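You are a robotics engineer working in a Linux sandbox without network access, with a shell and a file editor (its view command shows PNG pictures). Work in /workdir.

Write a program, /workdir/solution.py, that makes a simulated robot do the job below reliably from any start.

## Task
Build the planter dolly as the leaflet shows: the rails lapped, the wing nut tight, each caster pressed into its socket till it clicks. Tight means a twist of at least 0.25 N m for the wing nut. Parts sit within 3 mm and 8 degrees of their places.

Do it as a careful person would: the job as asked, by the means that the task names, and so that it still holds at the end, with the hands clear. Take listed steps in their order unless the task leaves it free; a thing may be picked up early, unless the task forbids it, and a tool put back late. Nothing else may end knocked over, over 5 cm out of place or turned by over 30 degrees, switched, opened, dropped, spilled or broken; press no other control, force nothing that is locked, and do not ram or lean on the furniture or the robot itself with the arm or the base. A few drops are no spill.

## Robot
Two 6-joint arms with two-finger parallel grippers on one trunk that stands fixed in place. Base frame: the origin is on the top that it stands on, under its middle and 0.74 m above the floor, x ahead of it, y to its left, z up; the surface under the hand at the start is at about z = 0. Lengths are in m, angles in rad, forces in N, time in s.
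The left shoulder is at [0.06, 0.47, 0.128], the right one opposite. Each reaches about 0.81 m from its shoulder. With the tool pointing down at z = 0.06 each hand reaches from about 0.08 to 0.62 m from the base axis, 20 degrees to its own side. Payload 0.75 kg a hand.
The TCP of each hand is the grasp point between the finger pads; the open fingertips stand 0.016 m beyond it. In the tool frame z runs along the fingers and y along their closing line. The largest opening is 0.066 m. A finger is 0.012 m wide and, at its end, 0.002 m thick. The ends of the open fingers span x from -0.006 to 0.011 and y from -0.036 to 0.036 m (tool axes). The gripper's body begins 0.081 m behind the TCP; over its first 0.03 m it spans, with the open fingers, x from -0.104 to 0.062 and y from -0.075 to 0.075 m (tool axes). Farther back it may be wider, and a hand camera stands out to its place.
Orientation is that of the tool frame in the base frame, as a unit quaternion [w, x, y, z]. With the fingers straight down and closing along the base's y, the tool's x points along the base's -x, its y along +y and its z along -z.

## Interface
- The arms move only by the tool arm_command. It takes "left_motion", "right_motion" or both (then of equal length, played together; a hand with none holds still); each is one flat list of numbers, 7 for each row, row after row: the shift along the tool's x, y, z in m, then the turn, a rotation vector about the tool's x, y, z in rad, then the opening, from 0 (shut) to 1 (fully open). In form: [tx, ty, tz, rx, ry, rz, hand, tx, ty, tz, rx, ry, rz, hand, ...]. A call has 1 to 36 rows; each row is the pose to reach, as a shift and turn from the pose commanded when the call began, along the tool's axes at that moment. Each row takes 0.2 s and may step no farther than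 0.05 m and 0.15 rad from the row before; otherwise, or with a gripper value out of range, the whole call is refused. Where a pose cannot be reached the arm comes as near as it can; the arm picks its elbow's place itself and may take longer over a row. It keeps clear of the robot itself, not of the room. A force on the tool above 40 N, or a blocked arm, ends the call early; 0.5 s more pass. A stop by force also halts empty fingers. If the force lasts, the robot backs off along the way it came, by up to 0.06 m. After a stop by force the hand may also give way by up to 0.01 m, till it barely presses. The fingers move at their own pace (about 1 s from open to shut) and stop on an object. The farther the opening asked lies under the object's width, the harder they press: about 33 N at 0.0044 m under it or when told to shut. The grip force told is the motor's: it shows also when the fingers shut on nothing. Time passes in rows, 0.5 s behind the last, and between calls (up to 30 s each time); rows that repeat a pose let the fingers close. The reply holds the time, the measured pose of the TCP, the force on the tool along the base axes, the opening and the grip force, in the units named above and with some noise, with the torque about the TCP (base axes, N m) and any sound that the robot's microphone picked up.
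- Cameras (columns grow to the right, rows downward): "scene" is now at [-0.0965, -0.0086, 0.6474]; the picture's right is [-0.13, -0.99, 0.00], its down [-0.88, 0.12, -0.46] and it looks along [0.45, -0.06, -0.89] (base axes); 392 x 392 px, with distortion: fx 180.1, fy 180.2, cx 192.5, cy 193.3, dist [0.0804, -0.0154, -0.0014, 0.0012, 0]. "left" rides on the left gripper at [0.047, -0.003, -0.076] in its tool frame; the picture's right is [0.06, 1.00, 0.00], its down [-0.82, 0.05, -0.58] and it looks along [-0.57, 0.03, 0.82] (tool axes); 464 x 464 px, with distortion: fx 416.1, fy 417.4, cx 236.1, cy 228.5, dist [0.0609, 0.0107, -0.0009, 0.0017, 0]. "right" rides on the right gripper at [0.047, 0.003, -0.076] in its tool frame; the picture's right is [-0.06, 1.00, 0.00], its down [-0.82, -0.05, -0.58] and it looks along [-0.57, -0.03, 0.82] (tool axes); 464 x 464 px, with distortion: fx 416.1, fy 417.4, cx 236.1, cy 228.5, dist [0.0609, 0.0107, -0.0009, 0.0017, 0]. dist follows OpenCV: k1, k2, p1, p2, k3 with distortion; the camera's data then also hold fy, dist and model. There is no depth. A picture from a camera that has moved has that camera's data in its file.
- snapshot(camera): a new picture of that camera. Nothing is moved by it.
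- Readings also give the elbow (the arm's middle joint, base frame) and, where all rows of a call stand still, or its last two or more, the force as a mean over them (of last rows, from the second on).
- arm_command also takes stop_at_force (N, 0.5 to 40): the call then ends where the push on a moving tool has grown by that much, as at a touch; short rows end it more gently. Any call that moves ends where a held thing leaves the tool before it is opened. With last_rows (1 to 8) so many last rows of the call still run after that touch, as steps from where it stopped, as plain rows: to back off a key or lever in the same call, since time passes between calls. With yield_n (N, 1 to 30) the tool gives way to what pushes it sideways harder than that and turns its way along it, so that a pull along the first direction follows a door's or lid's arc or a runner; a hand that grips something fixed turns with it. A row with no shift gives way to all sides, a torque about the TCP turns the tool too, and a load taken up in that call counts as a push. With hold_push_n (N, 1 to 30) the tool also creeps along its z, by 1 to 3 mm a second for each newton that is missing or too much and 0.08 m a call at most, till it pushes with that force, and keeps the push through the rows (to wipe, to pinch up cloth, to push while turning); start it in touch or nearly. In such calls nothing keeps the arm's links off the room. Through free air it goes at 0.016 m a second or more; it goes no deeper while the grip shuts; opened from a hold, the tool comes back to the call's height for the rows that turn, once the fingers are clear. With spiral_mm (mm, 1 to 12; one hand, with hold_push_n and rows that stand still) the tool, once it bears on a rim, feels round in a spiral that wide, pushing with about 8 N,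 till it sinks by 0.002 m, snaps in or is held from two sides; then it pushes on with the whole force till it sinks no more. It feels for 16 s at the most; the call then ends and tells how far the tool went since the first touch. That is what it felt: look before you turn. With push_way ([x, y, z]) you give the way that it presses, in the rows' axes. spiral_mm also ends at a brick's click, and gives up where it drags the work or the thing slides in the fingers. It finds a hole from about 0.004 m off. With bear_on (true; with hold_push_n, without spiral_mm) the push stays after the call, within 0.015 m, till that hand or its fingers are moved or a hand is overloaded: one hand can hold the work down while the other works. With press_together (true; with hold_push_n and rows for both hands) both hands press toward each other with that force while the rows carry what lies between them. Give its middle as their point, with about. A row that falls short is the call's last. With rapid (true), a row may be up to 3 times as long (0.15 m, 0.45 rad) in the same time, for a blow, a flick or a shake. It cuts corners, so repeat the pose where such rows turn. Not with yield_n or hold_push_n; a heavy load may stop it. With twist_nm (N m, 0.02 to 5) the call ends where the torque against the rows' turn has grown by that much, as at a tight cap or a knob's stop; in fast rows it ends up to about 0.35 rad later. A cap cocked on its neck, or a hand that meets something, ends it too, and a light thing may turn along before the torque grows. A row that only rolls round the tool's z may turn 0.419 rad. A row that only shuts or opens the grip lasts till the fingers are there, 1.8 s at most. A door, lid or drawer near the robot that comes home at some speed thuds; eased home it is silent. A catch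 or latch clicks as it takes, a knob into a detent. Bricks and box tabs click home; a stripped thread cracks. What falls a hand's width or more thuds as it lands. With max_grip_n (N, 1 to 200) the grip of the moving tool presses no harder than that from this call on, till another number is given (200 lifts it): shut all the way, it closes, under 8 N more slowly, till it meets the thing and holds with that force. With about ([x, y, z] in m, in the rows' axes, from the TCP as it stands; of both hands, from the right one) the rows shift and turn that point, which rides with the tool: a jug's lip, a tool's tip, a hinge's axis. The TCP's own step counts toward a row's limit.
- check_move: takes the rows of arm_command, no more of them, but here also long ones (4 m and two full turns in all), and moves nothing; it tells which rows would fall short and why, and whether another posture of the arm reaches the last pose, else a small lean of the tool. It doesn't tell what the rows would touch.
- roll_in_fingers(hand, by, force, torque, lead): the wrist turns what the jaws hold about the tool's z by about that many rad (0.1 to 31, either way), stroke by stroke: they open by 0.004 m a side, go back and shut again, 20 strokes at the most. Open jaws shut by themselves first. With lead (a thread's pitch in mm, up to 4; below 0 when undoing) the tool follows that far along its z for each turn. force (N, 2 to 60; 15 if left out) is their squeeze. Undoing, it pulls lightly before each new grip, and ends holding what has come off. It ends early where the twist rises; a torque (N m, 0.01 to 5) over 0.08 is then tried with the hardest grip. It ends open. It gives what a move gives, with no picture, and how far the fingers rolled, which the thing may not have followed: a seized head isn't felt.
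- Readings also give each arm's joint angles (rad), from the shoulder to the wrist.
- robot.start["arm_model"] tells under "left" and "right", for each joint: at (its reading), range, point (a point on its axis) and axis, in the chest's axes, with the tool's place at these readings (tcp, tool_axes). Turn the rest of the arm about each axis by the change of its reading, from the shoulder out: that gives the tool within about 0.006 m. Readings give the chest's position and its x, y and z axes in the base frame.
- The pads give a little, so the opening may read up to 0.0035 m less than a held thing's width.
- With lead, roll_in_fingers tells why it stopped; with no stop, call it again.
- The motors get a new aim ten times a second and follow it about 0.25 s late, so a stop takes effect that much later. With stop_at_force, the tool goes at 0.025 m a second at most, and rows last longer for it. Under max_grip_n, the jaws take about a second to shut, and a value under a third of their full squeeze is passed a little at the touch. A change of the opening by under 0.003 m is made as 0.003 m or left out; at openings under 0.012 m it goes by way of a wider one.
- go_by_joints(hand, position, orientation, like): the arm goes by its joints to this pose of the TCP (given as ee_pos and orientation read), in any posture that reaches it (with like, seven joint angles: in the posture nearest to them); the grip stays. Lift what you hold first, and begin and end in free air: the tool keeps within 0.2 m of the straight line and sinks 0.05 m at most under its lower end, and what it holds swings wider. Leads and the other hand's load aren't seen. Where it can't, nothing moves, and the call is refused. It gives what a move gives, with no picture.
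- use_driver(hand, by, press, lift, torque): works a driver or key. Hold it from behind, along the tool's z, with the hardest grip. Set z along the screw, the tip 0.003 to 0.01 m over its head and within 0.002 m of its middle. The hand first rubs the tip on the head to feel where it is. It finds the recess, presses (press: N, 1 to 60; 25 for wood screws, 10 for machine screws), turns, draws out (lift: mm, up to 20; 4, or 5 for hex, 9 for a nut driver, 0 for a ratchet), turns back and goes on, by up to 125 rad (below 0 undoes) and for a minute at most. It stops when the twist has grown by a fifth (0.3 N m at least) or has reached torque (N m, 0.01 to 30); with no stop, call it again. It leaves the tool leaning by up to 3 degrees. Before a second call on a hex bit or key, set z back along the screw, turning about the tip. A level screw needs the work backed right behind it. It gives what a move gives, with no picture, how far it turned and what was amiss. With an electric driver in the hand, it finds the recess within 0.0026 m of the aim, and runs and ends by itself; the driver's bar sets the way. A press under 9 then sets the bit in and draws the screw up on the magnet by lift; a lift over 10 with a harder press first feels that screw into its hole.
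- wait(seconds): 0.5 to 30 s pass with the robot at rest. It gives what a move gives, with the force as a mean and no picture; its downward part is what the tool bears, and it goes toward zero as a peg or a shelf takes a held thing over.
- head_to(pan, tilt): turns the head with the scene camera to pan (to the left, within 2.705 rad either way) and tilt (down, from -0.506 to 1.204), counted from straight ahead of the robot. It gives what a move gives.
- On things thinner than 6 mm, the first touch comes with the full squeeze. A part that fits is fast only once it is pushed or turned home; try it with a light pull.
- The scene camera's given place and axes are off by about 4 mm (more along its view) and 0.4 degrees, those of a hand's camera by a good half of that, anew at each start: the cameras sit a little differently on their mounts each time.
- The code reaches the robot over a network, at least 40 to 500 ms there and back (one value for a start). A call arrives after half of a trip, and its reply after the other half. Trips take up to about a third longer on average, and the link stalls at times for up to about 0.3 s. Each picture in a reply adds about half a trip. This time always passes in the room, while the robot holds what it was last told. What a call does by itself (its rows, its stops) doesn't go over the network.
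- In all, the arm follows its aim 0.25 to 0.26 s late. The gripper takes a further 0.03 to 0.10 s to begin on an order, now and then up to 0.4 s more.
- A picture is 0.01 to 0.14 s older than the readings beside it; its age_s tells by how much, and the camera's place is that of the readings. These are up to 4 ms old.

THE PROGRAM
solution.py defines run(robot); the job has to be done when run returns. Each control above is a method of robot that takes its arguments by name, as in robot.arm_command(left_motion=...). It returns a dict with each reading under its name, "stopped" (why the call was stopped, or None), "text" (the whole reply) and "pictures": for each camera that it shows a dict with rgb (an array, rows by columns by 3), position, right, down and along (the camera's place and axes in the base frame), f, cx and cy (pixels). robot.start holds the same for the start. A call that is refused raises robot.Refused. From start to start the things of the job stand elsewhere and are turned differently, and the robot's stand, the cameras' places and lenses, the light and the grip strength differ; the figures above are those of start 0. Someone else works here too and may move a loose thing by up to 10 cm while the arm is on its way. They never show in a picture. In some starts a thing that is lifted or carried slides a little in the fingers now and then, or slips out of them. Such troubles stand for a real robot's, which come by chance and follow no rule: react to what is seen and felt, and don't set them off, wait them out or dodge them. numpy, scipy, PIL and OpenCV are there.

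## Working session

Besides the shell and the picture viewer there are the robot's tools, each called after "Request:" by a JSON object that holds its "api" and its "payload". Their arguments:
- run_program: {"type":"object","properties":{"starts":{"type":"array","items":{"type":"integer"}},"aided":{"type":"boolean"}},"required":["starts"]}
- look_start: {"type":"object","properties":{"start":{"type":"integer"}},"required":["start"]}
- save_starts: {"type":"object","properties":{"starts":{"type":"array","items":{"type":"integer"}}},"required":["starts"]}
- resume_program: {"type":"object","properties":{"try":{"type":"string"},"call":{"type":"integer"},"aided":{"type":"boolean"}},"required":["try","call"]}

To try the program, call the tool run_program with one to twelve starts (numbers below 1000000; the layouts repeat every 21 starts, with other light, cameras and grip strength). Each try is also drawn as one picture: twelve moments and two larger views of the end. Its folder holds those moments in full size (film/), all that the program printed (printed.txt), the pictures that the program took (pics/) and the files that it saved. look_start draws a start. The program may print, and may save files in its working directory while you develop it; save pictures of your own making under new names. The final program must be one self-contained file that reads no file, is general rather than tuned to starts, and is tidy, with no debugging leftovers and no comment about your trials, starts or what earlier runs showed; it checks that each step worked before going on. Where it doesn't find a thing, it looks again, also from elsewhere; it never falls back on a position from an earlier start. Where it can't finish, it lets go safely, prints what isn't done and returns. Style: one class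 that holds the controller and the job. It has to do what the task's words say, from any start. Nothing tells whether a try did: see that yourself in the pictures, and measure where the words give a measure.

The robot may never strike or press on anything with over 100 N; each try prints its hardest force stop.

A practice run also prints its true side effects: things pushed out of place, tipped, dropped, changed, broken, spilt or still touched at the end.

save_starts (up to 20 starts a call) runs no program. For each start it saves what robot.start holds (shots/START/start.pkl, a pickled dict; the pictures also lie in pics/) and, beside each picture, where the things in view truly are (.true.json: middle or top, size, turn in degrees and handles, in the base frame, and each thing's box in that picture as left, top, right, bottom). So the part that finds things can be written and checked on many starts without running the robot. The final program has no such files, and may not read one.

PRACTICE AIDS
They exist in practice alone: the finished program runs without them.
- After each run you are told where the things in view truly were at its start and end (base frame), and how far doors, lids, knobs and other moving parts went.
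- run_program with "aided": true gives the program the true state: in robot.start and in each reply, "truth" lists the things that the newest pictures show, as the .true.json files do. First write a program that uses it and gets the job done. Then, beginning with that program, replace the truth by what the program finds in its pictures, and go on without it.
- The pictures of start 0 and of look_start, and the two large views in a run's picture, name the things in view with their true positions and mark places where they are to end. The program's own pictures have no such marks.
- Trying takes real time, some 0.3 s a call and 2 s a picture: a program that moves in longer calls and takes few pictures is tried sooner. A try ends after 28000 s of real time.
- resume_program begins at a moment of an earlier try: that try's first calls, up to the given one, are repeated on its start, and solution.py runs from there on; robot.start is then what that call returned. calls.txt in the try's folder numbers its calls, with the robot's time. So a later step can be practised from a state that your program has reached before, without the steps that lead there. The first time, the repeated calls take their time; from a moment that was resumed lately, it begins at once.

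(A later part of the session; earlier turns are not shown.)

Request:
{"api": "run_program", "payload": {"starts": [20,66,67,68,69,70,71,72,73,74], "aided": false}}

```text
start 20: the program ran to its end; ended at 1223 s after 760 calls; force stops 0; side effects: none; picture: runs/068_start20/film.png
truly, at the start (base frame, m): bolt rail middle [0.351, -0.053, 0.02], turned 19.0 degrees; cross rail middle [0.21, 0.234, 0.013], turned -92.0 degrees; caster socket middle [0.386, 0.2, 0.016], turned -132.0 degrees; caster socket middle [0.152, 0.264, 0.016], turned 88.0 degrees; caster socket middle [0.447, 0.417, 0.016], turned 140.0 degrees; caster socket middle [0.143, 0.128, 0.016], turned 166.0 degrees; wing nut middle [0.088, 0.216, 0.009], turned 167.0 degrees; stem caster middle [0.096, -0.23, 0.013], turned 8.0 degrees; stem caster middle [0.455, -0.406, 0.013], turned -25.0 degrees; stem caster middle [0.435, -0.231, 0.013], turned 77.0 degrees; stem caster middle [0.316, -0.414, 0.013], turned 69.0 degrees; caster block middle [0.32, -0.255, 0.018], turned -90.0 degrees; caster block middle [0.215, -0.215, 0.018], turned -90.0 degrees; leaflet middle [0.637, 0.079, 0.133], turned -93.0 degrees; socket block middle [0.28, 0.325, 0.013], turned -90.0 degrees
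truly, at the end (base frame, m): bolt rail middle [0.292, 0.033, 0.02], turned 22.0 degrees; cross rail middle [0.292, 0.033, 0.013], turned -67.0 degrees; caster socket middle [0.243, 0.148, 0.023], turned 174.0 degrees; wing nut middle [0.292, 0.033, 0.038], turned -63.0 degrees; stem caster middle [0.169, -0.023, 0.054], turned -128.0 degrees; stem caster middle [0.235, 0.156, 0.054], turned 129.0 degrees; stem caster middle [0.34, -0.071, 0.054], turned 99.0 degrees; stem caster middle [0.403, 0.09, 0.054], turned 113.0 degrees; socket block middle [0.28, 0.325, 0.013], turned -90.0 degrees; caster block middle [0.32, -0.255, 0.018], turned -90.0 degrees; caster block middle [0.215, -0.215, 0.018], turned -90.0 degrees
The dolly is built.

start 66: the program ran to its end; ended at 1268 s after 774 calls; force stops 0; side effects: none; picture: runs/068_start66/film.png
truly, at the start (base frame, m): bolt rail middle [0.409, -0.06, 0.02], turned 94.0 degrees; cross rail middle [0.438, 0.341, 0.013], turned -63.0 degrees; caster socket middle [0.238, 0.112, 0.016], turned -60.0 degrees; caster socket middle [0.179, 0.005, 0.016], turned 16.0 degrees; caster socket middle [0.2, 0.346, 0.016], turned 47.0 degrees; caster socket middle [0.495, 0.081, 0.016], turned -178.0 degrees; wing nut middle [0.094, 0.211, 0.009], turned 108.0 degrees; stem caster middle [0.232, -0.332, 0.013], turned 143.0 degrees; stem caster middle [0.158, -0.34, 0.013], turned -120.0 degrees; stem caster middle [0.271, -0.047, 0.013], turned -61.0 degrees; stem caster middle [0.319, -0.365, 0.013], turned 56.0 degrees; caster block middle [0.32, -0.255, 0.018], turned -90.0 degrees; caster block middle [0.215, -0.215, 0.018], turned -90.0 degrees; socket block middle [0.28, 0.325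, 0.013], turned -90.0 degrees; leaflet middle [0.669, -0.086, 0.133], turned -92.0 degrees
truly, at the end (base frame, m): bolt rail middle [0.262, 0.004, 0.02], turned 130.0 degrees; cross rail middle [0.263, 0.004, 0.013], turned -140.0 degrees; caster socket middle [0.358, 0.084, 0.023], turned 148.0 degrees; wing nut middle [0.262, 0.004, 0.038], turned 59.0 degrees; stem caster middle [0.164, -0.087, 0.054], turned -110.0 degrees; stem caster middle [0.334, -0.099, 0.054], turned -140.0 degrees; stem caster middle [0.174, 0.093, 0.054], turned -142.0 degrees; stem caster middle [0.354, 0.094, 0.054], turned 115.0 degrees; socket block middle [0.28, 0.325, 0.013], turned -90.0 degrees; caster block middle [0.32, -0.255, 0.018], turned -90.0 degrees; caster block middle [0.215, -0.215, 0.018], turned -90.0 degrees
The dolly is built.

start 67: the program ran to its end; ended at 1602 s after 874 calls; force stops 0; side effects: none; picture: runs/068_start67/film.png
truly, at the start (base frame, m): bolt rail middle [0.49, -0.135, 0.02], turned 97.0 degrees; cross rail middle [0.161, 0.137, 0.013], turned -67.0 degrees; caster socket middle [0.384, 0.141, 0.016], turned 161.0 degrees; caster socket middle [0.395, -0.045, 0.016], turned -77.0 degrees; caster socket middle [0.175, -0.067, 0.016], turned 106.0 degrees; caster socket middle [0.538, 0.075, 0.016], turned 67.0 degrees; wing nut middle [0.266, -0.181, 0.009], turned 92.0 degrees; stem caster middle [0.097, -0.267, 0.013], turned 112.0 degrees; stem caster middle [0.394, -0.199, 0.013], turned -18.0 degrees; stem caster middle [0.326, -0.308, 0.013], turned 98.0 degrees; stem caster middle [0.303, -0.084, 0.013], turned -131.0 degrees; socket block middle [0.28, 0.125, 0.013], turned -90.0 degrees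; caster block middle [0.215, -0.415, 0.018], turned -90.0 degrees; caster block middle [0.32, -0.455, 0.018], turned -90.0 degrees; leaflet middle [0.687, -0.193, 0.133], turned -87.0 degrees
truly, at the end (base frame, m): bolt rail middle [0.226, -0.082, 0.02], turned -155.0 degrees; cross rail middle [0.226, -0.082, 0.013], turned -64.0 degrees; caster socket middle [0.17, 0.03, 0.023], turned 115.0 degrees; wing nut middle [0.226, -0.082, 0.038], turned 75.0 degrees; stem caster middle [0.11, -0.125, 0.054], turned 101.0 degrees; stem caster middle [0.287, -0.185, 0.054], turned 57.0 degrees; stem caster middle [0.329, -0.034, 0.054], turned -154.0 degrees; stem caster middle [0.175, 0.02, 0.054], turned -64.0 degrees; caster block middle [0.32, -0.455, 0.018], turned -90.0 degrees; caster block middle [0.215, -0.415, 0.018], turned -90.0 degrees
Setback: the caster slipped out of the fingers
Setback: the cross rail slipped out of the fingers
The dolly is built.

start 68: the program ran to its end; ended at 1885 s after 934 calls; force stops 0; side effects: none; picture: runs/068_start68/film.png
truly, at the start (base frame, m): bolt rail middle [0.448, -0.104, 0.02], turned 88.0 degrees; cross rail middle [0.33, 0.402, 0.013], turned -15.0 degrees; caster socket middle [0.483, 0.112, 0.016], turned 123.0 degrees; caster socket middle [0.225, 0.289, 0.016], turned -49.0 degrees; caster socket middle [0.2, 0.116, 0.016], turned -60.0 degrees; caster socket middle [0.142, 0.278, 0.016], turned 177.0 degrees; wing nut middle [0.273, 0.038, 0.009], turned -15.0 degrees; stem caster middle [0.315, -0.054, 0.013], turned -147.0 degrees; stem caster middle [0.071, -0.17, 0.013], turned -22.0 degrees; stem caster middle [0.313, -0.502, 0.013], turned -166.0 degrees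; stem caster middle [0.447, -0.329, 0.013], turned -154.0 degrees; socket block middle [0.28, 0.225, 0.013], turned -90.0 degrees; caster block middle [0.215, -0.315, 0.018], turned -90.0 degrees; caster block middle [0.32, -0.355, 0.018], turned -90.0 degrees; leaflet middle [0.642, -0.079, 0.133], turned -82.0 degrees
truly, at the end (base frame, m): bolt rail middle [0.282, -0.052, 0.02], turned 137.0 degrees; cross rail middle [0.282, -0.052, 0.013], turned 48.0 degrees; caster socket middle [0.366, 0.042, 0.023], turned 104.0 degrees; wing nut middle [0.282, -0.052, 0.038], turned -54.0 degrees; stem caster middle [0.365, 0.052, 0.054], turned 94.0 degrees; stem caster middle [0.365, -0.143, 0.054], turned -148.0 degrees; stem caster middle [0.184, 0.025, 0.054], turned -133.0 degrees; stem caster middle [0.197, -0.156, 0.054], turned -104.0 degrees; caster block middle [0.32, -0.355, 0.018], turned -90.0 degrees; caster block middle [0.215, -0.315, 0.018], turned -90.0 degrees; socket block middle [0.28, 0.225, 0.013], turned -90.0 degrees
Setback: the caster slipped out of the fingers
Setback: the caster slipped out of the fingers
The dolly is built.

start 69: the program ran to its end; ended at 1633 s after 891 calls; force stops 0; side effects: none; picture: runs/068_start69/film.png
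truly, at the start (base frame, m): bolt rail middle [0.443, -0.065, 0.02], turned 100.0 degrees; cross rail middle [0.191, 0.022, 0.013], turned 92.0 degrees; caster socket middle [0.412, 0.19, 0.016], turned -151.0 degrees; caster socket middle [0.284, -0.162, 0.016], turned -179.0 degrees; caster socket middle [0.266, -0.231, 0.016], turned 16.0 degrees; caster socket middle [0.333, 0.031, 0.016], turned 73.0 degrees; wing nut middle [0.14, -0.308, 0.009], turned 120.0 degrees; stem caster middle [0.307, -0.289, 0.013], turned 87.0 degrees; stem caster middle [0.436, -0.429, 0.013], turned 26.0 degrees; stem caster middle [0.074, -0.12, 0.013], turned 67.0 degrees; stem caster middle [0.347, -0.597, 0.013], turned 144.0 degrees; caster block middle [0.32, -0.455, 0.018], turned -90.0 degrees; caster block middle [0.215, -0.415, 0.018], turned -90.0 degrees; socket block middle [0.28, 0.125, 0.013], turned -90.0 degrees; leaflet middle [0.663, -0.282, 0.133], turned -88.0 degrees
truly, at the end (base frame, m): bolt rail middle [0.271, -0.136, 0.02], turned 42.0 degrees; cross rail middle [0.271, -0.136, 0.013], turned 133.0 degrees; caster socket middle [0.363, -0.052, 0.023], turned 148.0 degrees; wing nut middle [0.271, -0.136, 0.038], turned 61.0 degrees; stem caster middle [0.362, -0.218, 0.054], turned 57.0 degrees; stem caster middle [0.364, -0.041, 0.054], turned 88.0 degrees; stem caster middle [0.182, -0.21, 0.054], turned 74.0 degrees; stem caster middle [0.18, -0.035, 0.054], turned 119.0 degrees; caster block middle [0.32, -0.455, 0.018], turned -90.0 degrees; caster block middle [0.215, -0.415, 0.018], turned -90.0 degrees
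Setback: the socket is not where it was
The dolly is built.

start 70: the program ran to its end; ended at 1962 s after 1077 calls; force stops 0; side effects: none; picture: runs/068_start70/film.png
truly, at the start (base frame, m): bolt rail middle [0.415, -0.117, 0.02], turned -3.0 degrees; cross rail middle [0.118, 0.092, 0.013], turned 92.0 degrees; caster socket middle [0.204, 0.229, 0.016], turned 77.0 degrees; caster socket middle [0.23, 0.299, 0.016], turned -156.0 degrees; caster socket middle [0.451, -0.032, 0.016], turned -67.0 degrees; caster socket middle [0.296, -0.175, 0.016], turned -1.0 degrees; wing nut middle [0.208, -0.153, 0.009], turned -102.0 degrees; stem caster middle [0.231, -0.269, 0.013], turned -148.0 degrees; stem caster middle [0.468, -0.239, 0.013], turned -155.0 degrees; stem caster middle [0.091, -0.136, 0.013], turned 99.0 degrees; stem caster middle [0.309, -0.342, 0.013], turned -113.0 degrees; socket block middle [0.28, 0.125, 0.013], turned -90.0 degrees; caster block middle [0.298, -0.434, 0.018], turned -101.0 degrees; caster block middle [0.215, -0.415, 0.018], turned -90.0 degrees; leaflet middle [0.693, -0.149, 0.133], turned -92.0 degrees
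truly, at the end (base frame, m): bolt rail middle [0.33, -0.07, 0.02], turned -23.0 degrees; cross rail middle [0.33, -0.07, 0.013], turned 65.0 degrees; caster socket middle [0.215, -0.02, 0.023], turned 5.0 degrees; wing nut middle [0.33, -0.07, 0.038], turned 145.0 degrees; stem caster middle [0.282, -0.174, 0.054], turned 65.0 degrees; stem caster middle [0.21, -0.03, 0.054], turned -114.0 degrees; stem caster middle [0.449, -0.11, 0.054], turned 66.0 degrees; stem caster middle [0.371, 0.043, 0.054], turned -177.0 degrees; caster block middle [0.298, -0.434, 0.018], turned -101.0 degrees; caster block middle [0.215, -0.415, 0.018], turned -90.0 degrees
Setback: the cross rail slipped out of the fingers
Setback: the cross rail slipped out of the fingers
Setback: the cross rail slipped out of the fingers
Setback: the caster slipped out of the fingers
The dolly is built.

start 71: the program ran to its end; ended at 1524 s after 765 calls; force stops 0; side effects: none; picture: runs/068_start71/film.png
truly, at the start (base frame, m): bolt rail middle [0.38, 0.002, 0.02], turned 178.0 degrees; cross rail middle [0.163, 0.241, 0.013], turned -102.0 degrees; caster socket middle [0.423, 0.258, 0.016], turned 48.0 degrees; caster socket middle [0.252, 0.123, 0.016], turned -77.0 degrees; caster socket middle [0.334, 0.08, 0.016], turned -67.0 degrees; caster socket middle [0.484, 0.303, 0.016], turned -172.0 degrees; wing nut middle [0.075, -0.269, 0.009], turned -34.0 degrees; stem caster middle [0.126, -0.179, 0.013], turned -39.0 degrees; stem caster middle [0.219, -0.417, 0.013], turned 54.0 degrees; stem caster middle [0.154, -0.074, 0.013], turned 70.0 degrees; stem caster middle [0.424, -0.211, 0.013], turned -105.0 degrees; caster block middle [0.32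, -0.305, 0.018], turned -90.0 degrees; caster block middle [0.215, -0.265, 0.018], turned -90.0 degrees; socket block middle [0.28, 0.275, 0.013], turned -90.0 degrees; leaflet middle [0.679, -0.004, 0.133], turned -89.0 degrees
truly, at the end (base frame, m): bolt rail middle [0.321, -0.019, 0.02], turned 138.0 degrees; cross rail middle [0.321, -0.019, 0.013], turned 50.0 degrees; caster socket middle [0.228, 0.064, 0.023], turned -85.0 degrees; wing nut middle [0.321, -0.019, 0.038], turned -143.0 degrees; stem caster middle [0.219, 0.058, 0.054], turned -147.0 degrees; stem caster middle [0.396, 0.086, 0.054], turned 124.0 degrees; stem caster middle [0.239, -0.103, 0.054], turned 95.0 degrees; stem caster middle [0.404, -0.105, 0.054], turned -164.0 degrees; caster block middle [0.32, -0.305, 0.018], turned -90.0 degrees; socket block middle [0.28, 0.275, 0.013], turned -90.0 degrees; caster block middle [0.215, -0.265, 0.018], turned -90.0 degrees
The dolly is built.

start 72: the program ran to its end; ended at 1632 s after 817 calls; force stops 0; side effects: none; picture: runs/068_start72/film.png
truly, at the start (base frame, m): bolt rail middle [0.368, -0.007, 0.02], turned -89.0 degrees; cross rail middle [0.2, 0.295, 0.013], turned -90.0 degrees; caster socket middle [0.423, 0.402, 0.016], turned -160.0 degrees; caster socket middle [0.445, 0.174, 0.016], turned -70.0 degrees; caster socket middle [0.334, 0.253, 0.016], turned -153.0 degrees; caster socket middle [0.097, 0.274, 0.016], turned -75.0 degrees; wing nut middle [0.456, 0.109, 0.009], turned 94.0 degrees; stem caster middle [0.175, 0.072, 0.013], turned 129.0 degrees; stem caster middle [0.48, -0.101, 0.013], turned 86.0 degrees; stem caster middle [0.212, -0.064, 0.013], turned -112.0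 degrees; stem caster middle [0.238, -0.366, 0.013], turned -99.0 degrees; caster block middle [0.32, -0.255, 0.018], turned -90.0 degrees; caster block middle [0.215, -0.215, 0.018], turned -90.0 degrees; socket block middle [0.28, 0.325, 0.013], turned -90.0 degrees; leaflet middle [0.688, 0.128, 0.133], turned -92.0 degrees
truly, at the end (base frame, m): bolt rail middle [0.235, 0.014, 0.02], turned -135.0 degrees; cross rail middle [0.235, 0.014, 0.013], turned -43.0 degrees; caster socket middle [0.322, 0.102, 0.023], turned -156.0 degrees; caster socket middle [0.147, -0.076, 0.023], turned 0.0 degrees; wing nut middle [0.235, 0.014, 0.038], turned -115.0 degrees; stem caster middle [0.142, -0.085, 0.054], turned -119.0 degrees; stem caster middle [0.328, -0.062, 0.054], turned 77.0 degrees; stem caster middle [0.136, 0.092, 0.054], turned -135.0 degrees; stem caster middle [0.317, 0.112, 0.054], turned 121.0 degrees; socket block middle [0.28, 0.325, 0.013], turned -90.0 degrees; caster block middle [0.32, -0.255, 0.018], turned -90.0 degrees; caster block middle [0.215, -0.215, 0.018], turned -90.0 degrees
The dolly is built.

start 73: the program ran to its end; ended at 1695 s after 818 calls; force stops 0; side effects: none; picture: runs/068_start73/film.png
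truly, at the start (base frame, m): bolt rail middle [0.381, 0.036, 0.02], turned -19.0 degrees; cross rail middle [0.41, 0.311, 0.013], turned 77.0 degrees; caster socket middle [0.088, 0.212, 0.016], turned -178.0 degrees; caster socket middle [0.183, 0.104, 0.016], turned -18.0 degrees; caster socket middle [0.16, 0.222, 0.016], turned 106.0 degrees; caster socket middle [0.217, 0.375, 0.016], turned 59.0 degrees; wing nut middle [0.194, 0.319, 0.009], turned -150.0 degrees; stem caster middle [0.289, -0.11, 0.013], turned -166.0 degrees; stem caster middle [0.111, 0.031, 0.013], turned 159.0 degrees; stem caster middle [0.428, -0.109, 0.013], turned -149.0 degrees; stem caster middle [0.522, -0.279, 0.013], turned 128.0 degrees; socket block middle [0.28, 0.325, 0.013], turned -90.0 degrees; caster block middle [0.32, -0.255, 0.018], turned -90.0 degrees; caster block middle [0.215, -0.215, 0.018], turned -90.0 degrees; leaflet middle [0.705, -0.024, 0.133], turned -90.0 degrees
truly, at the end (base frame, m): bolt rail middle [0.292, 0.041, 0.02], turned -60.0 degrees; cross rail middle [0.292, 0.041, 0.013], turned 31.0 degrees; wing nut middle [0.292, 0.041, 0.038], turned 107.0 degrees; stem caster middle [0.352, -0.057, 0.054], turned 105.0 degrees; stem caster middle [0.228, 0.16, 0.055], turned 103.0 degrees; stem caster middle [0.18, -0.033, 0.054], turned -119.0 degrees; stem caster middle [0.394, 0.115, 0.054], turned 121.0 degrees; socket block middle [0.28, 0.325, 0.013], turned -90.0 degrees; caster block middle [0.32, -0.255, 0.018], turned -90.0 degrees; caster block middle [0.215, -0.215, 0.018], turned -90.0 degrees
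The dolly is built.

start 74: the program ran to its end; ended at 1109 s after 699 calls; force stops 0; side effects: none; picture: runs/068_start74/film.png
truly, at the start (base frame, m): bolt rail middle [0.335, 0.186, 0.02], turned -168.0 degrees; cross rail middle [0.267, 0.616, 0.013], turned -17.0 degrees; caster socket middle [0.497, 0.311, 0.016], turned -54.0 degrees; caster socket middle [0.456, 0.461, 0.016], turned 144.0 degrees; caster socket middle [0.363, 0.373, 0.016], turned -120.0 degrees; caster socket middle [0.289, 0.097, 0.016], turned -151.0 degrees; wing nut middle [0.113, 0.208, 0.009], turned 85.0 degrees; stem caster middle [0.114, 0.028, 0.013], turned -12.0 degrees; stem caster middle [0.508, -0.203, 0.013], turned 146.0 degrees; stem caster middle [0.429, 0.037, 0.013], turned 10.0 degrees; stem caster middle [0.103, -0.23, 0.013], turned 59.0 degrees; caster block middle [0.215, -0.115, 0.018], turned -90.0 degrees; caster block middle [0.32, -0.155, 0.018], turned -90.0 degrees; socket block middle [0.28, 0.425, 0.013], turned -90.0 degrees; leaflet middle [0.682, 0.118, 0.133], turned -89.0 degrees
truly, at the end (base frame, m): bolt rail middle [0.297, 0.208, 0.02], turned 134.0 degrees; cross rail middle [0.297, 0.208, 0.013], turned -137.0 degrees; caster socket middle [0.211, 0.299, 0.023], turned 126.0 degrees; caster socket middle [0.205, 0.124, 0.023], turned -153.0 degrees; wing nut middle [0.297, 0.208, 0.038], turned 95.0 degrees; stem caster middle [0.399, 0.29, 0.054], turned -14.0 degrees; stem caster middle [0.372, 0.118, 0.054], turned -179.0 degrees; stem caster middle [0.195, 0.119, 0.054], turned -152.0 degrees; stem caster middle [0.217, 0.29, 0.054], turned -57.0 degrees; socket block middle [0.28, 0.425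, 0.013], turned -90.0 degrees
The dolly is built.
```

```bash
cd /workdir && ls runs/068_start73 && cat runs/068_start73/printed.txt && wc -l runs/068_start73/calls.txt && tail -60 runs/068_start73/calls.txt | cut -c1-220
```

```text
calls.txt
film
film.png
pics
printed.txt
solution.py
The dolly is built.
818 runs/068_start73/calls.txt
759 1586.4 s arm_command
760 1587.8 s arm_command
761 1589.5 s arm_command
762 1591.1 s arm_command
763 1599.1 s arm_command
764 1600.6 s wait
765 1601.0 s snapshot
766 1603.4 s arm_command
767 1604.7 s arm_command
768 1606.1 s arm_command
769 1607.2 s arm_command
770 1608.6 s arm_command
771 1609.8 s arm_command
772 1611.8 s arm_command
773 1617.8 s arm_command
774 1619.2 s wait
775 1619.7 s snapshot
776 1622.5 s arm_command
777 1623.8 s arm_command
778 1625.2 s arm_command
779 1626.3 s arm_command
780 1627.6 s arm_command
781 1628.9 s arm_command
782 1630.5 s arm_command
783 1632.1 s arm_command
784 1633.5 s arm_command
785 1635.0 s arm_command
786 1636.3 s arm_command
787 1637.7 s arm_command
788 1639.1 s arm_command
789 1640.4 s arm_command
790 1641.7 s arm_command
791 1643.1 s arm_command
792 1644.5 s arm_command
793 1645.8 s arm_command
794 1647.1 s arm_command
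795 1648.3 s arm_command
796 1650.9 s arm_command
797 1652.5 s arm_command
798 1660.3 s arm_command
799 1664.9 s arm_command
800 1666.3 s wait
801 1666.8 s snapshot
802 1669.1 s arm_command
803 1670.5 s arm_command
804 1671.6 s arm_command
805 1673.0 s arm_command
806 1674.5 s arm_command
807 1675.8 s arm_command
808 1677.4 s arm_command
809 1678.8 s arm_command
810 1680.1 s arm_command
811 1681.5 s arm_command
812 1682.8 s arm_command
813 1684.1 s arm_command
814 1685.8 s arm_command
815 1687.4 s arm_command
816 1689.1 s arm_command
817 1693.7 s arm_command
818 1695.1 s arm_command
```

View /workdir/runs/068_start73/film.png

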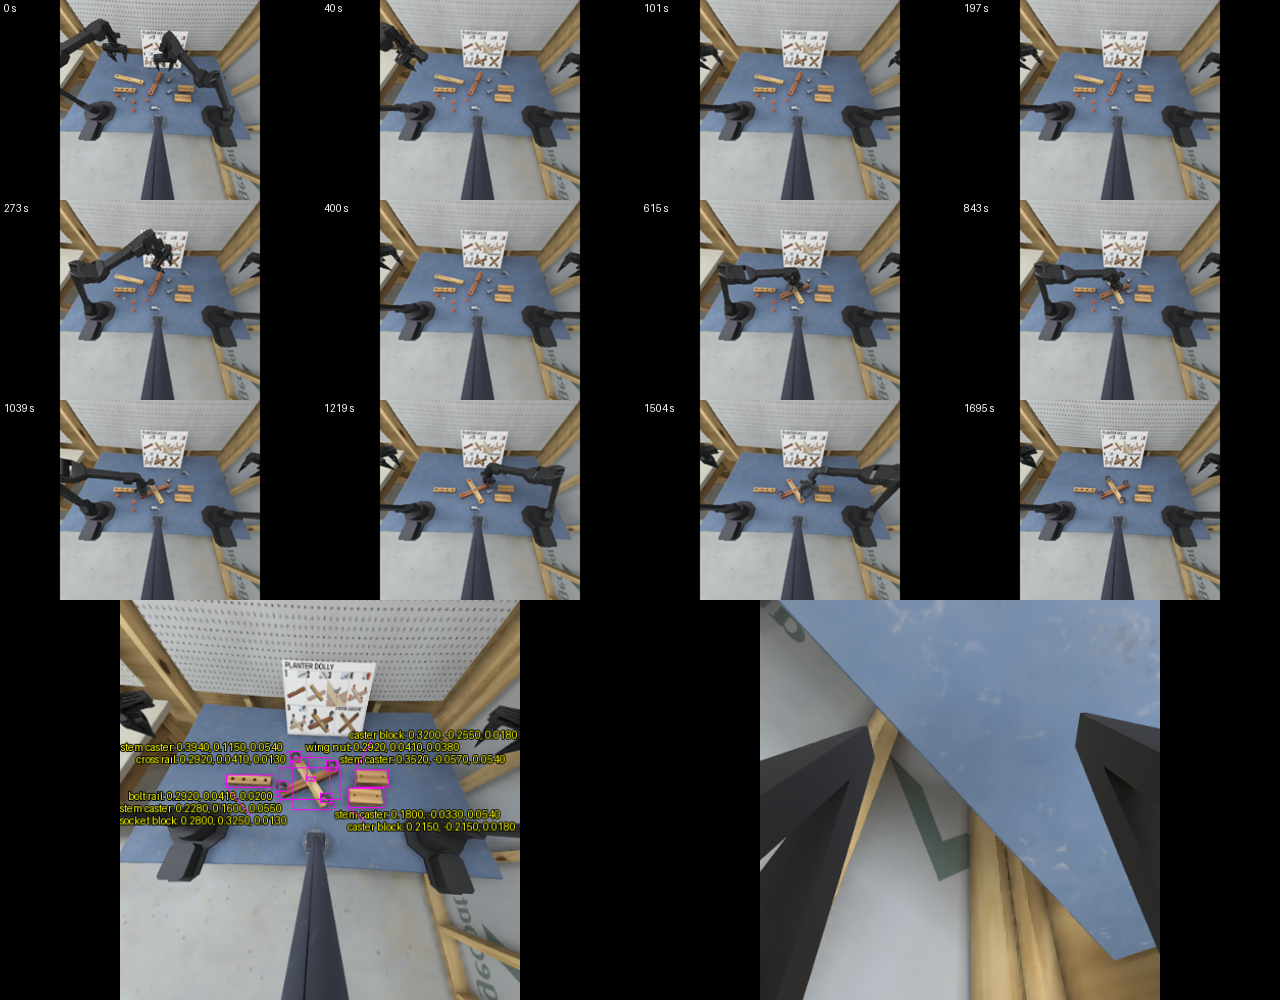

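```bash
cd /workdir && cat src/90_job.py
```

```text
    # ------------------------------------------------------------ the job

    def rails(self):
        """Both rails, where they are or are to be on the dolly."""
        bolt, cross = (self.first(of_kind) for of_kind in RAILS)
        bolt = bolt if bolt.built else thing(BOLT_RAIL, self.site)
        return [bolt, cross if cross.built else thing(CROSS_RAIL, bolt.pose @ LAPPED)]

    def lapped(self):
        """Both rails as one thing."""
        return Record(kind=FRAME, pose=self.first(BOLT_RAIL).pose, built=True, done=True)

    def seats(self, of_kind):
        """The free places for parts of a kind, each with the part that it lies on."""
        rails = self.rails()
        if of_kind is CROSS_RAIL:
            return [(rails[0], pose) for pose in spun(rails[1].pose, 2)]
        if of_kind is NUT:
            return [(rails[0], pose) for pose in spun(shifted(rails[0].pose, UP * RAIL_TOP), 12)]
        places = [(rail, rail.pose @ frame(place=(x, 0, RAIL_TOP - SOCKET_NECK)))
                  for rail in rails for x in (-HOLE_SPAN, HOLE_SPAN)]
        if of_kind is CASTER:
            sockets = self.parts(SOCKET, True) or [thing(SOCKET, pose) for _, pose in places]
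            places = [(socket, shifted(socket.pose, UP * SOCKET_HEIGHT)) for socket in sockets]
        return [(base, turned) for base, pose in places for turned in spun(pose)
                if all(apart(item.pose, pose)[0] > 0.05 for item in self.parts(of_kind, True))]

    def parts(self, of_kind, built):
        """The parts of a kind that are on the dolly, or are not; the nearest to it first."""
        parts = [item for item in self.things if item.kind is of_kind and item.built == built]
        return sorted(parts, key=lambda item: np.linalg.norm(middle_of(item) - self.site[:3, 3]))

    def choose_site(self):
        rooms = self.rooms([item for item in self.things if item.kind.name in GRASPS])
        for self.site in self.sites():
            wanted = [(spun(rail.pose, 2), GRASPS[rail.kind.name]) for rail in self.rails()]
            wanted += [([pose], NUT_TURNING) for _, pose in self.seats(NUT)[:6]]
            wanted += [([shifted(pose, UP * 16 * MM)], PRESSES[CASTER.name]) for _, pose in self.seats(CASTER)[::12]]
            if all(self.stances(poses, grasps, rooms, False) for poses, grasps in wanted):
                return
        raise RuntimeError('there is no room for the dolly')

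    def clear_site(self, rail):
        """Moves aside the loose parts that lie where this rail is to go, or that the dolly would shut in."""
        kept = widened(height_map([rail]), SITE_MARGIN - 4 * MM)
        dolly = self.rails() + [thing(CASTER, pose) for _, pose in self.seats(CASTER)[::6]]
        for item in self.things:
            if item.kind.name not in GRASPS or item.built or item.kind is rail.kind:
                continue
            in_the_way = kept[cell_of(apply(item.pose, item.kind.shape.skin))].any()
            if not in_the_way and item.kind not in RAILS:
                poses, grasps = same_looking(item), GRASPS[item.kind.name]
                before, after = (self.stances(poses, grasps, self.rooms([item], added), True)
                                 for added in ([], dolly if item.kind is CASTER else dolly[:2]))
                in_the_way = before and (not after or after[0].cost > before[0].cost + 3)
            if in_the_way:
                goals = [pose for _, pose in self.seats(item.kind)]
                _, (pick, place, _) = self.first_plan([item], goals, aside=True)
                self.pick(item, pick)
                self.put_down(place.hand, place.pose)

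    def turn_over(self, rail):
        """Lays a rail that has fallen over down the right way up; on its way it is stood on its end."""
        layovers = itertools.islice(self.layovers(rail, self.site[:3, 3], HANDS), 0, 120, 6)
        goals = [pose for poses in layovers for pose in poses if pose[2, 2] > 0.9]
        if not goals:
            raise RuntimeError(f'there is no room to turn the {rail.kind.name} over')
        self.put_down(*self.fetch([rail], goals, RAIL_TURNING))

    def lay_bolt_rail(self):
        rail = self.first(BOLT_RAIL)
        self.choose_site()
        self.clear_site(self.rails()[0])
        if apart(rail.pose, self.site)[0] > 2 * MM or abs(wrap(heading(rail.pose) - heading(self.site), math.pi)) > DEG:
            self.put_down(*self.fetch([rail], spun(self.site, 2)))
        rail.built = True

    def stand_up_nut(self, nut):
        """Sets the nut upright on a rail, where the fingers can take it from above."""
        spots = [rail.pose @ frame(place=(x, 0, RAIL_TOP)) for rail in self.rails() for x in (-0.07, 0.07)]
        rooms = self.rooms([nut])
        goals = [pose for spot in spots for pose in spun(spot, 12) if self.stances([pose], NUT_TURNING, rooms, True)]
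        if not goals:
            raise RuntimeError('there is no room to stand the wing nut up')
        self.put_down(*self.fetch([nut], goals))

    def mount(self, of_kind):
        """Takes a loose part of this kind and enters it into a free seat."""
        items = self.parts(of_kind, False)
        if not items:
            raise RuntimeError(f'a {of_kind.name} is missing')
        if of_kind is CROSS_RAIL:
            self.clear_site(self.rails()[1])
        if of_kind is NUT and items[0].pose[2, 2] < 0.9:
            self.stand_up_nut(items[0])
        seats = [(base, inverse(base.pose) @ pose, pose) for base, pose in self.seats(of_kind)]
        hand, goal = self.fetch(items, [pose for *_, pose in seats], NUT_TURNING if of_kind is NUT else None)
        base, seat, _ = next(entry for entry in seats if entry[2] is goal)
        item = self.in_work = self.arms[hand].held
        depth = self.insert(hand, base, base.pose @ seat)
        if of_kind is NUT:
            item.pose[2, 3] = BOLT_TOP - depth
        else:
            item.done = of_kind is SOCKET and depth > SOCKET_NECK - SEAT_TOLERANCE
            self.let_go(hand)

    def fasten(self, item):
        """Makes a part that sits on the dolly fast, and checks that it is home."""
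        self.in_work = item
        if item.kind is NUT:
            self.tighten(item)
            item.done = True
            if not self.find_dolly(self.views_of(item.pose[:3, 3], 0.33, 0)):
                raise RuntimeError('the dolly is not where it was')
        elif not (item.kind is CASTER and item.clicked) and not self.press(item):
            item.built = item.kind is CASTER
            raise RuntimeError(f'the {item.kind.name} is not home in its seat')
        item.done = True

    def advance(self):
        """Does the next step of the leaflet; False if there is none left."""
        for rail in map(self.first, RAILS):
            if rail.pose[2, 2] < 0.75:
                self.turn_over(rail)
        if not self.first(BOLT_RAIL).built:
            self.lay_bolt_rail()
            return True
        for of_kind in STEPS:
            for item in self.parts(of_kind, True):
                if not item.done:
                    self.fasten(item)
                    return True
            if len(self.parts(of_kind, True)) < of_kind.count:
                self.mount(of_kind)
                return True
        return False

    def free_hands(self):
        """Puts down what a hand still holds, and lifts the hands clear."""
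        for hand, arm in self.arms.items():
            if arm.held and not arm.held.built:
                rooms = self.rooms()
                layovers = itertools.islice(self.layovers(arm.held, self.site[:3, 3], [hand]), 80)
                ways = (way for poses in layovers for way in self.stances(poses, [arm.grasp], rooms, False, [hand]))
                with suppress(RuntimeError, StopIteration):
                    self.put_down(hand, next(ways).pose)
            if self.tool(hand)[2, 3] < 0.15:
                self.let_go(hand, 0.1)

    def build(self):
        """The whole job. After a setback the table is surveyed anew, and the work goes on from what is there."""
        troubles, setbacks = (RuntimeError, ValueError, self.robot.Refused), Counter()
        while max(setbacks.values(), default=0) < SETBACKS:
            try:
                self.survey()
                while self.advance():
                    pass
                break
            except troubles as trouble:
                print(f'Setback: {trouble}')
                setbacks[sum(item.done for item in self.things)] += 1
                with suppress(*troubles):
                    self.free_hands()
        for hand in HANDS:
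            with suppress(*troubles):
                self.park(hand)
        counts = {k.name: k.count - sum(item.kind is k and item.done for item in self.things) for k in STEPS}
        undone = ', '.join(f'{count} x {name}' for name, count in counts.items() if count)
        print(f'Not fitted: {undone}' if undone else 'The dolly is built.')


def run(robot):
    DollyBuilder(robot).build()
```

```bash
cd /workdir && cat src/80_hands.py && cat dev/devrun.py
```

```text
    # ------------------------------------------------------------ picking and placing

    def reachable(self, hand, pose):
        q = self.joints(hand, pose, -0.03)
        if q is None:
            raise RuntimeError(f'the {hand} arm does not reach that far')
        return q

    def pick(self, item, way):
        """Takes a part the planned way, having seen that it is still there."""
        hand, grasp, arm = way.hand, way.grasp, self.arms[way.hand]
        label = inverse(item.pose) @ way.pose

        def aim(back):
            return item.pose @ label @ grasp.pose @ frame(place=(0, 0, -back))

        self.mishaps[hand, id(grasp)] += 1
        arm.opening = opening_for(grasp.width + 2 * grasp.gap)
        self.travel(hand, self.reachable(hand, aim(BACK_OFF)))
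        self.confirm(item, self.look(hand))
        self.glide(hand, aim(16 * MM))
        self.settle(hand, grasp.spot, apply(aim(16 * MM), grasp.spot), 2 * MM, 2)
        self.glide(hand, aim(3 * MM))
        item.pose = item.pose @ label
        self.shut_on(hand, item, grasp, 0.9 * MM)
        self.mishaps[hand, id(grasp)] -= 1

    def shut_on(self, hand, item, grasp, tolerance):
        """Centres the open jaws on a part and shuts them."""
        arm = self.arms[hand]
        if self.settle(hand, grasp.spot, apply(item.pose @ grasp.pose, grasp.spot), tolerance) > 5 * MM:
            raise RuntimeError(f'the fingers do not get round the {item.kind.name}')
        self.set_jaws(hand, 0)
        self.note('shut', hand, to_twist(inverse(item.pose @ grasp.pose) @ self.tool(hand)), arm.width * 1000)
        if abs(arm.width - grasp.width) > GRIP_TOLERANCE:
            raise RuntimeError(f'the fingers missed the {item.kind.name}')
        arm.held, arm.grasp, arm.grip = item, grasp, inverse(self.tool(hand)) @ item.pose
        arm.grip[1, 3] -= apply(arm.grip @ grasp.pose, grasp.spot)[1]

    def hover(self, hand, goal, lift):
        """The tool pose that holds the part this high over its goal."""
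        return shifted(goal @ inverse(self.arms[hand].grip), UP * lift)

    def let_go(self, hand, height=HOVER):
        """Opens the jaws and draws the hand straight up."""
        arm = self.arms[hand]
        arm.held = None
        self.set_jaws(hand, arm.width + 2 * JAW_GAP)
        self.lift(hand, height)

    def lift(self, hand, height):
        points = self.moving_points(hand)
        path = self.raised(hand, self.arms[hand].q, apply(self.tool(hand), points)[:, 2].min() + height, points)
        if path and len(path) > 1:
            self.follow(hand, path[1:])

    def put_down(self, hand, goal):
        """Sets the held part down on a level top."""
        arm, item = self.arms[hand], self.arms[hand].held
        self.travel(hand, self.reachable(hand, self.hover(hand, goal, HOVER)))
        self.check_grip(hand, self.look(hand))
        self.glide(hand, self.hover(hand, goal, 10 * MM))
        self.glide(hand, self.hover(hand, goal, 3 * MM))
        self.settle(hand, arm.grip[:3, 3], goal[:3, 3], 1.0 * MM, 2)
        self.note('down', hand, to_twist(inverse(goal) @ self.tool(hand) @ arm.grip))
        item.pose = shifted(goal, (self.tool(hand) @ arm.grip - goal)[:3, 3] * [1, 1, 0])
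        self.let_go(hand)

    def fetch(self, items, goals, grasps=None):
        """Gets one of these parts into a hand so that it can go to one of the goals; returns that hand and goal."""
        for _ in range(5):
            item, (pick, place, direct) = self.first_plan(items, goals, grasps)
            self.pick(item, pick)
            if direct:
                return place.hand, place.pose
            self.put_down(place.hand, place.pose)
            items = [item]
        raise RuntimeError(f'no good hold on the {item.kind.name} was found')

    def first_plan(self, items, goals, grasps=None, aside=False):
        """The first of these parts that can be moved, with its plan. If none can, one is swept to another spot."""
        for item in items:
            legs = self.plan(item, goals, grasps, aside)
            if legs:
                return item, legs
        self.dislodge(items[0])
        raise RuntimeError(f'there was no way to move the {items[0].kind.name} from where it lay')

    def dislodge(self, item):
        """Pushes a part a little way out from where the fingers cannot get round it."""
        for _, hand, start, end in sorted(self.sweeps(item), key=lambda sweep: sweep[0])[:1]:
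            self.arms[hand].opening = opening_for(8 * MM)
            self.travel(hand, self.reachable(hand, shifted(start, UP * HOVER)))
            self.glide(hand, shifted(start, UP * 6 * MM))
            self.settle(hand, np.zeros(3), start[:3, 3], 1.5 * MM, 2)
            self.note('sweep', hand, start[:3, 3] * 1000, end[:3, 3] * 1000)
            self.glide(hand, end, stride=5 * MM)
            self.lift(hand, HOVER)

    # ------------------------------------------------------------ fitting parts together

    def line_up(self, hand, base, seat, way_in):
        """Looks at the held part and at its seat on the base, from a pose that shows both; returns the seat's pose."""
        goal = base.pose @ seat
        over = self.hover(hand, goal, way_in.travel + HOVER)
        mouth = frame(place=apply(goal, way_in.tip) + UP * way_in.travel)
        ring = np.array([apply(turn, (radius * MM, 0, 2 * MM)) for turn in spun(mouth, 12) for radius in (10, 20)])
        ahead, left = unit(np.cross(over[:3, 1], UP)), over[:3, 1]
        options = [self.joints(hand, shifted(over, x * ahead + y * left + z * UP)) for x in np.arange(-3, 4) * 0.02
                   for y in (0, *both_ways(0.04, 0.06, 0.08)) for z in (0, 0.03)]
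        options = list(self.free_poses(hand, [q for q in options if q is not None], 8 * MM))
        self.travel(hand, min(options or [self.reachable(hand, over)], key=lambda q: 2.5 * apart(
            self.tool(hand, q), over)[0] - self.visible_share(hand, q, ring, base)))
        view = self.look(hand)
        self.check_grip(hand, view)
        if apart(self.hover(hand, goal, way_in.travel + HOVER), over)[0] > 25 * MM:
            raise RuntimeError(f'the {self.arms[hand].held.kind.name} has shifted in the fingers')
        seen = self.confirm(base, view, mouth[:3, 3])
        return shifted(base.pose @ seat, UP * (apply(seen @ inverse(base.pose), mouth[:3, 3]) - mouth[:3, 3]))

    def descend(self, hand, point, start, distance):
        """Lowers a point of the tool from over start, till that far below it or till a light touch stops it.

        Round about start it hardly sinks while it is off the line. Returns how far below start it has got.
        """
        offset, lead = apply(self.tool(hand), point) - start, 0
        while -offset[2] < distance - 0.5 * MM and lead < 14 * MM and not self.reply['stopped']:
            depth = -offset[2]
            astray = abs(depth) < 3 * MM and distance > 0 and np.linalg.norm(offset[:2]) > 0.8 * MM
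            step = 0.7 * MM if astray else min(3 * MM, distance + MM - depth)
            if depth < 4 * MM:
                offset = self.nudge(hand, point, start - UP * (depth + step), stride=2 * MM, slack=CREEP)
                offset[2] -= depth + step
            else:
                self.glide(hand, shifted(self.tool(hand), -UP * step), stride=2 * MM)
                offset = apply(self.tool(hand), point) - start
            short = depth + step + offset[2]
            lead = max(lead + short, 0) if short > 0.3 * step else 0
            self.note('feed', offset * 1000, np.array(self.reply[f'{hand}_contact_force']), lead * 1000)
            if short > 0.5 * step and lead > 2.5 * MM and self.reply[f'{hand}_contact_force'][2] > TOUCH_FORCE:
                break
        self.ease(hand, min(lead, 7 * MM) + MM)
        return -offset[2]

    def feed(self, hand, goal, way_in):
        """Lowers the held part into its seat as far as it slides with a light touch; returns how far it is in."""
        tip = apply(self.arms[hand].grip, way_in.tip)
        mouth = apply(goal, way_in.tip) + UP * way_in.travel
        for gap in (25 * MM, 10 * MM):
            self.glide(hand, self.hover(hand, goal, way_in.travel + gap))
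        self.nudge(hand, tip, mouth + UP * 7 * MM)
        self.settle(hand, tip, mouth + UP * 4 * MM, 0.7 * MM, 4)
        return self.descend(hand, tip, mouth, way_in.travel)

    def wiggle(self, hand, wanted):
        """Turns the held part to and fro under a light push till it sinks as far as wanted; returns how far it sank."""
        height = self.tool(hand)[2, 3]
        for turn in (2.5, -5, 5, -2.5):
            self.bear(hand, 6, turn * DEG, 0.5 * DEG)
            self.note('wiggle', self.tool(hand)[:3, 3] * 1000, height * 1000, np.array(self.reply[f'{hand}_contact_force']))
            if height - self.tool(hand)[2, 3] > wanted:
                break
        self.relax(hand)
        return height - self.tool(hand)[2, 3]

    def insert(self, hand, base, goal):
        """Enters the held part into its seat, looking anew and trying round about if it lands on the rim."""
        item, seat = self.arms[hand].held, inverse(base.pose) @ goal
        way_in = ENTRIES[item.kind.name]
        for x, y, turn in RETRIES:
            goal = self.line_up(hand, base, seat, way_in) @ frame(rz(turn * DEG))
            depth = self.feed(hand, shifted(goal, rz(heading(self.tool(hand))) @ [x * MM, y * MM, 0]), way_in)
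            if item.kind is CROSS_RAIL and way_in.safe / 2 < depth <= way_in.safe:
                depth += self.wiggle(hand, way_in.safe + 0.5 * MM - depth)
            self.note('insert', item.kind.name, x, y, depth * 1000, (goal - base.pose @ seat)[2, 3] * 1000)
            if depth > way_in.safe:
                item.built, item.pose = True, base.pose @ seat
                return depth
            if depth < -6 * MM:
                break
        raise RuntimeError(f'the {item.kind.name} does not go in')

    def press(self, item):
        """Presses a part with the fingertips, harder and harder; True once it is down or, if a caster, has clicked."""
        ways = self.stances([shifted(item.pose, UP * 16 * MM)], PRESSES[item.kind.name], self.rooms([item]), False)
        if not ways:
            raise RuntimeError(f'there is no room to press the {item.kind.name}')
        hand, grasp, arm = ways[0].hand, ways[0].grasp, self.arms[ways[0].hand]
        self.mishaps[hand, id(grasp)] += 1
        aim = item.pose @ grasp.pose
        arm.opening = opening_for(40 * MM)
        self.travel(hand, self.reachable(hand, shifted(aim, UP * HOVER)))
        top = apply(aim, grasp.spot)
        shown = self.lapped() if item.kind is CROSS_RAIL else item
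        seen = self.located(shown, self.look(hand), SEATED_SPREAD, top, swing=0.5 if item.kind is CASTER else 0.1)
        if seen is None:
            raise RuntimeError(f'the {item.kind.name} is not in its seat')
        aside = (apply(seen @ inverse(shown.pose), top) - top) * [1, 1, 0]
        top, arm.opening = top + aside, opening_for(grasp.width)
        self.glide(hand, shifted(aim, aside + UP * 22 * MM))
        self.settle(hand, grasp.spot, top + UP * 17 * MM, 1.2 * MM, 3)
        self.descend(hand, grasp.spot, top, 0)
        for force in range(10, 32, 3) if item.kind is CASTER else range(7, 20, 3):
            self.bear(hand, force)
            height = (apply(self.tool(hand), grasp.spot) - top)[2]
            home = item.clicked if item.kind is CASTER else abs(height) < SEAT_TOLERANCE
            self.note('press', force, (apply(self.tool(hand), grasp.spot) - top) * 1000, np.array(self.reply[f'{hand}_contact_force']), item.clicked, bool(self.reply['stopped']))
            if home or self.reply['stopped'] or height < -2 * SEAT_TOLERANCE:
                break
        self.lift(hand, HOVER)
        home = item.clicked if item.kind is CASTER else home
        self.mishaps[hand, id(grasp)] -= home
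        return home

"""dev harness: checkpoints, overlays, logging"""
import sys,time,pickle,os,io,traceback
sys.path.insert(0,'/workdir/dev')
import hook
G=hook.load();globals().update(G)
np.set_printoptions(precision=2,suppress=True,linewidth=200)
def registry():
    R={}
    for n,v in G.items():
        if isinstance(v,Record) and hasattr(v,'shape'): R['k:'+v.name]=v
        if isinstance(v,list) and v and isinstance(v[0],Record) and hasattr(v[0],'spot'):
            for i,g in enumerate(v): R[f'{n}:{i}']=g
    for n,l in GRASPS.items():
        for i,g in enumerate(l): R[f'g:{n}:{i}']=g
    return R
REG=registry();IDS={id(v):k for k,v in REG.items() if k.startswith('k:')}
class P(pickle.Pickler):
    def persistent_id(s,o): return IDS.get(id(o))
class U(pickle.Unpickler):
    def persistent_load(s,k): return REG[k]
def dump(o,f): P(open(f,'wb')).dump(o)
def undump(f): return U(open(f,'rb')).load()
class Proxy:
    def __init__(s,robot,n=0): s.r=robot;s.n=n;s.start=robot.start;s.Refused=robot.Refused;s.log=open('replies.txt','w');s.truth=None
    def __getattr__(s,name):
        f=getattr(s.r,name)
        def call(**k):
            s.n+=1
            r=f(**k)
            if r.get('truth'): s.truth=r['truth']
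            opt={a:b for a,b in k.items() if 'motion' not in a}
            rows=[len(b)//7 for a,b in k.items() if 'motion' in a]
            if name!='snapshot': s.log.write(f'#{s.n} {name} {rows} {opt}\n{r.get("text")}\n');s.log.flush()
            return r
        return call
def fmt(x):
    if isinstance(x,np.ndarray) and x.shape==(6,): return '[%s mm %s deg]'%((x[:3]*1000).round(1),(x[3:]/DEG).round(1))
    if isinstance(x,float): return '%.3f'%x
    return str(x)
def overlay(view,pairs,scale=2):
    im=cv2.resize(view.rgb,None,fx=scale,fy=scale,interpolation=cv2.INTER_CUBIC)
    for model,pose,col in pairs:
        for p in edge_samples(model,pose,view,(),6).pixels: cv2.circle(im,tuple(int(round(v)) for v in (p+.5)*scale-.5),1,col,-1)
    return im
class Dev(DollyBuilder):
    def say(s,*a):
        line=' '.join([f'#{s.robot.n}',*[fmt(x) for x in a]]);open('detail.txt','a').write(line+'\n')
        if a[0] not in s.quiet: print(line,flush=True)
    quiet=('settle','feed','sighted','held','shut','down','stroke')
    def note(s,what,*a):
        if what in('sighted','held'):
            item,view,found,extra=a
            before=item.pose if what=='sighted' else view.tool@s.arms[view.hand].grip
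            d=np.r_[apply(found.pose,item.kind.shape.middle)-apply(before,item.kind.shape.middle),to_twist(found.pose@inverse(before))[3:]]
            s.say(what,item.kind.name,'score %.2f/%.2f'%(found.score,found.weakest),extra,*([d] if what=='sighted' else []))
            name=f'v{s.robot.n:03d}_{what}'
            cv2.imwrite(name+'.jpg',overlay(view,[(item.kind.shape,before,(255,0,0)),(item.kind.shape,found.pose,(0,255,0))])[:,:,::-1])
            dump((hook.slim(view),item.kind,before,found.pose,[thing(o.kind,o.pose) for o in s.things if o is not item],s.arms[view.hand].width),name+'.pkl')
        else: s.say(what,*a)
    def ck(s,label=''):
        dump({k:v for k,v in vars(s).items() if k!='robot'},f'ck{s.robot.n}.pkl');s.say('CK',label,'t=%.0f'%s.reply['time_s'])
    def status(s,hand,label=''):
        r=s.reply;s.say(label,(s.tool(hand)[:3,3]*1000).round(1),'F',np.array(r[hand+'_contact_force']),'M',np.array(r[hand+'_moment']),'w %.1f'%(r[hand+'_width']*1000),r['stopped'] or '')
    def shot(s,hand,name=None):
        v=s.look(hand);cv2.imwrite(name or f'v{s.robot.n:03d}_shot.jpg',cv2.resize(v.rgb,None,fx=2,fy=2,interpolation=cv2.INTER_CUBIC)[:,:,::-1]);return v
def begin(robot,ck=None):
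    if ck is None:
        b=Dev(Proxy(robot))
        for a in b.arms.values(): a.given_mount=a.mount
        return b
    b=Dev.__new__(Dev);vars(b).update(undump('/workdir/runs/'+ck));b.robot=Proxy(robot,int(ck.split('/ck')[1][:-4]));b.mishaps=Counter();vars(b).setdefault('scans',1);[vars(a).setdefault('tints',[]) for a in b.arms.values()];vars(b).setdefault('in_work',thing(CASTER,np.eye(4)));[vars(i).setdefault('clicked',False) for i in b.things];vars(b).setdefault('walls',walls(b.area[:,1]));return b
def full(robot,ck=None,until=None):
    b=begin(robot,ck);adv=lambda:DollyBuilder.advance(b);sur=lambda:DollyBuilder.survey(b)
    def advance():
        r=adv();b.ck();return r and not (until and b.first(until).done)
    def survey():
        if ck and not b.robot.__dict__.get('once'): b.robot.once=1;return
        try: sur()
        finally: b.say('survey',[(i.kind.name[:3],(middle_of(i)*1000).round().astype(int).tolist()) for i in b.things])
        b.ck()
    Dev.advance=lambda s:advance();Dev.survey=lambda s:survey()
    b.quiet=Dev.quiet+('CK','press','survey','insert')
    b.build();b.say('END t=%.0f cpu=%.0f'%(b.reply['time_s'],time.process_time()))
    return b
def rearm(b,run):
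    a=undump(f'/workdir/runs/{run}/arms.pkl')
    for h in HANDS:
        for k in('given_mount','mount','correction','base'): setattr(b.arms[h],k,getattr(a[h],k))
def butter(p,most=4):
    """practice only: let go of carried things now and then"""
    rng=np.random.default_rng(int(os.getcwd().split('start')[-1].split('/')[0])+int(time.time())%1000 if 'start' in os.getcwd() else None);S=Record(armed=False,n=0)
    def pick(s,item,way):
        DollyBuilder.pick(s,item,way);S.armed=rng.random()<p and S.n<most
    def send(s,hand,poses,**o):
        arm=s.arms[hand]
        if S.armed and arm.held and len(poses)>4:
            S.armed=False;S.n+=1;k=int(rng.integers(2,len(poses)-1));wide=opening_for(arm.width+.012)
            rows=[float(v) for i,pose in enumerate(poses[:k+3]) for v in (*to_twist(pose),wide if i>=k else arm.opening)]
            s.read(s.robot.arm_command(**{f'{hand}_motion':rows}));arm.play=np.zeros(6);s.say('DROP',arm.held.kind.name,s.tool(hand)[:3,3]*1000);poses=[np.eye(4)];o={}
        DollyBuilder.send(s,hand,poses,**o)
    Dev.pick=pick;Dev.send=send
def railfall(most=3):
    """practice only: drop rails early in their carries"""
    rng=np.random.default_rng(int(time.time())%1000+int(os.getcwd().split('start')[-1].split('/')[0]) if 'start' in os.getcwd() else None);S=Record(armed=False,n=0)
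    def pick(s,item,way):
        DollyBuilder.pick(s,item,way);S.armed=item.kind in RAILS and S.n<most and item.pose[2,2]>.9
    def send(s,hand,poses,**o):
        arm=s.arms[hand]
        if S.armed and arm.held and len(poses)>6:
            S.armed=False;S.n+=1;k=int(rng.integers(4,min(len(poses)-1,14)));wide=opening_for(arm.width+.008)
            rows=[float(v) for i,pose in enumerate(poses[:k+3]) for v in (*to_twist(pose),wide if i>=k else arm.opening)]
            s.read(s.robot.arm_command(**{f'{hand}_motion':rows}));arm.play=np.zeros(6);s.say('DROP',arm.held.kind.name,s.tool(hand)[:3,3]*1000);poses=[np.eye(4)];o={}
        DollyBuilder.send(s,hand,poses,**o)
    Dev.pick=pick;Dev.send=send
def full2(robot,ck,n,prep=None,until=None):
    """resume at call n with an older checkpoint, beginning with a survey"""
    global begin
    old=begin
    def bg(robot,_):
        b=old(robot,ck);b.robot.n=n;b.read(robot.start);prep and prep(b)
        for a in b.arms.values(): a.held=None;a.play=np.zeros(6)
        return b
    begin=bg
    return full(robot,None,until)
```

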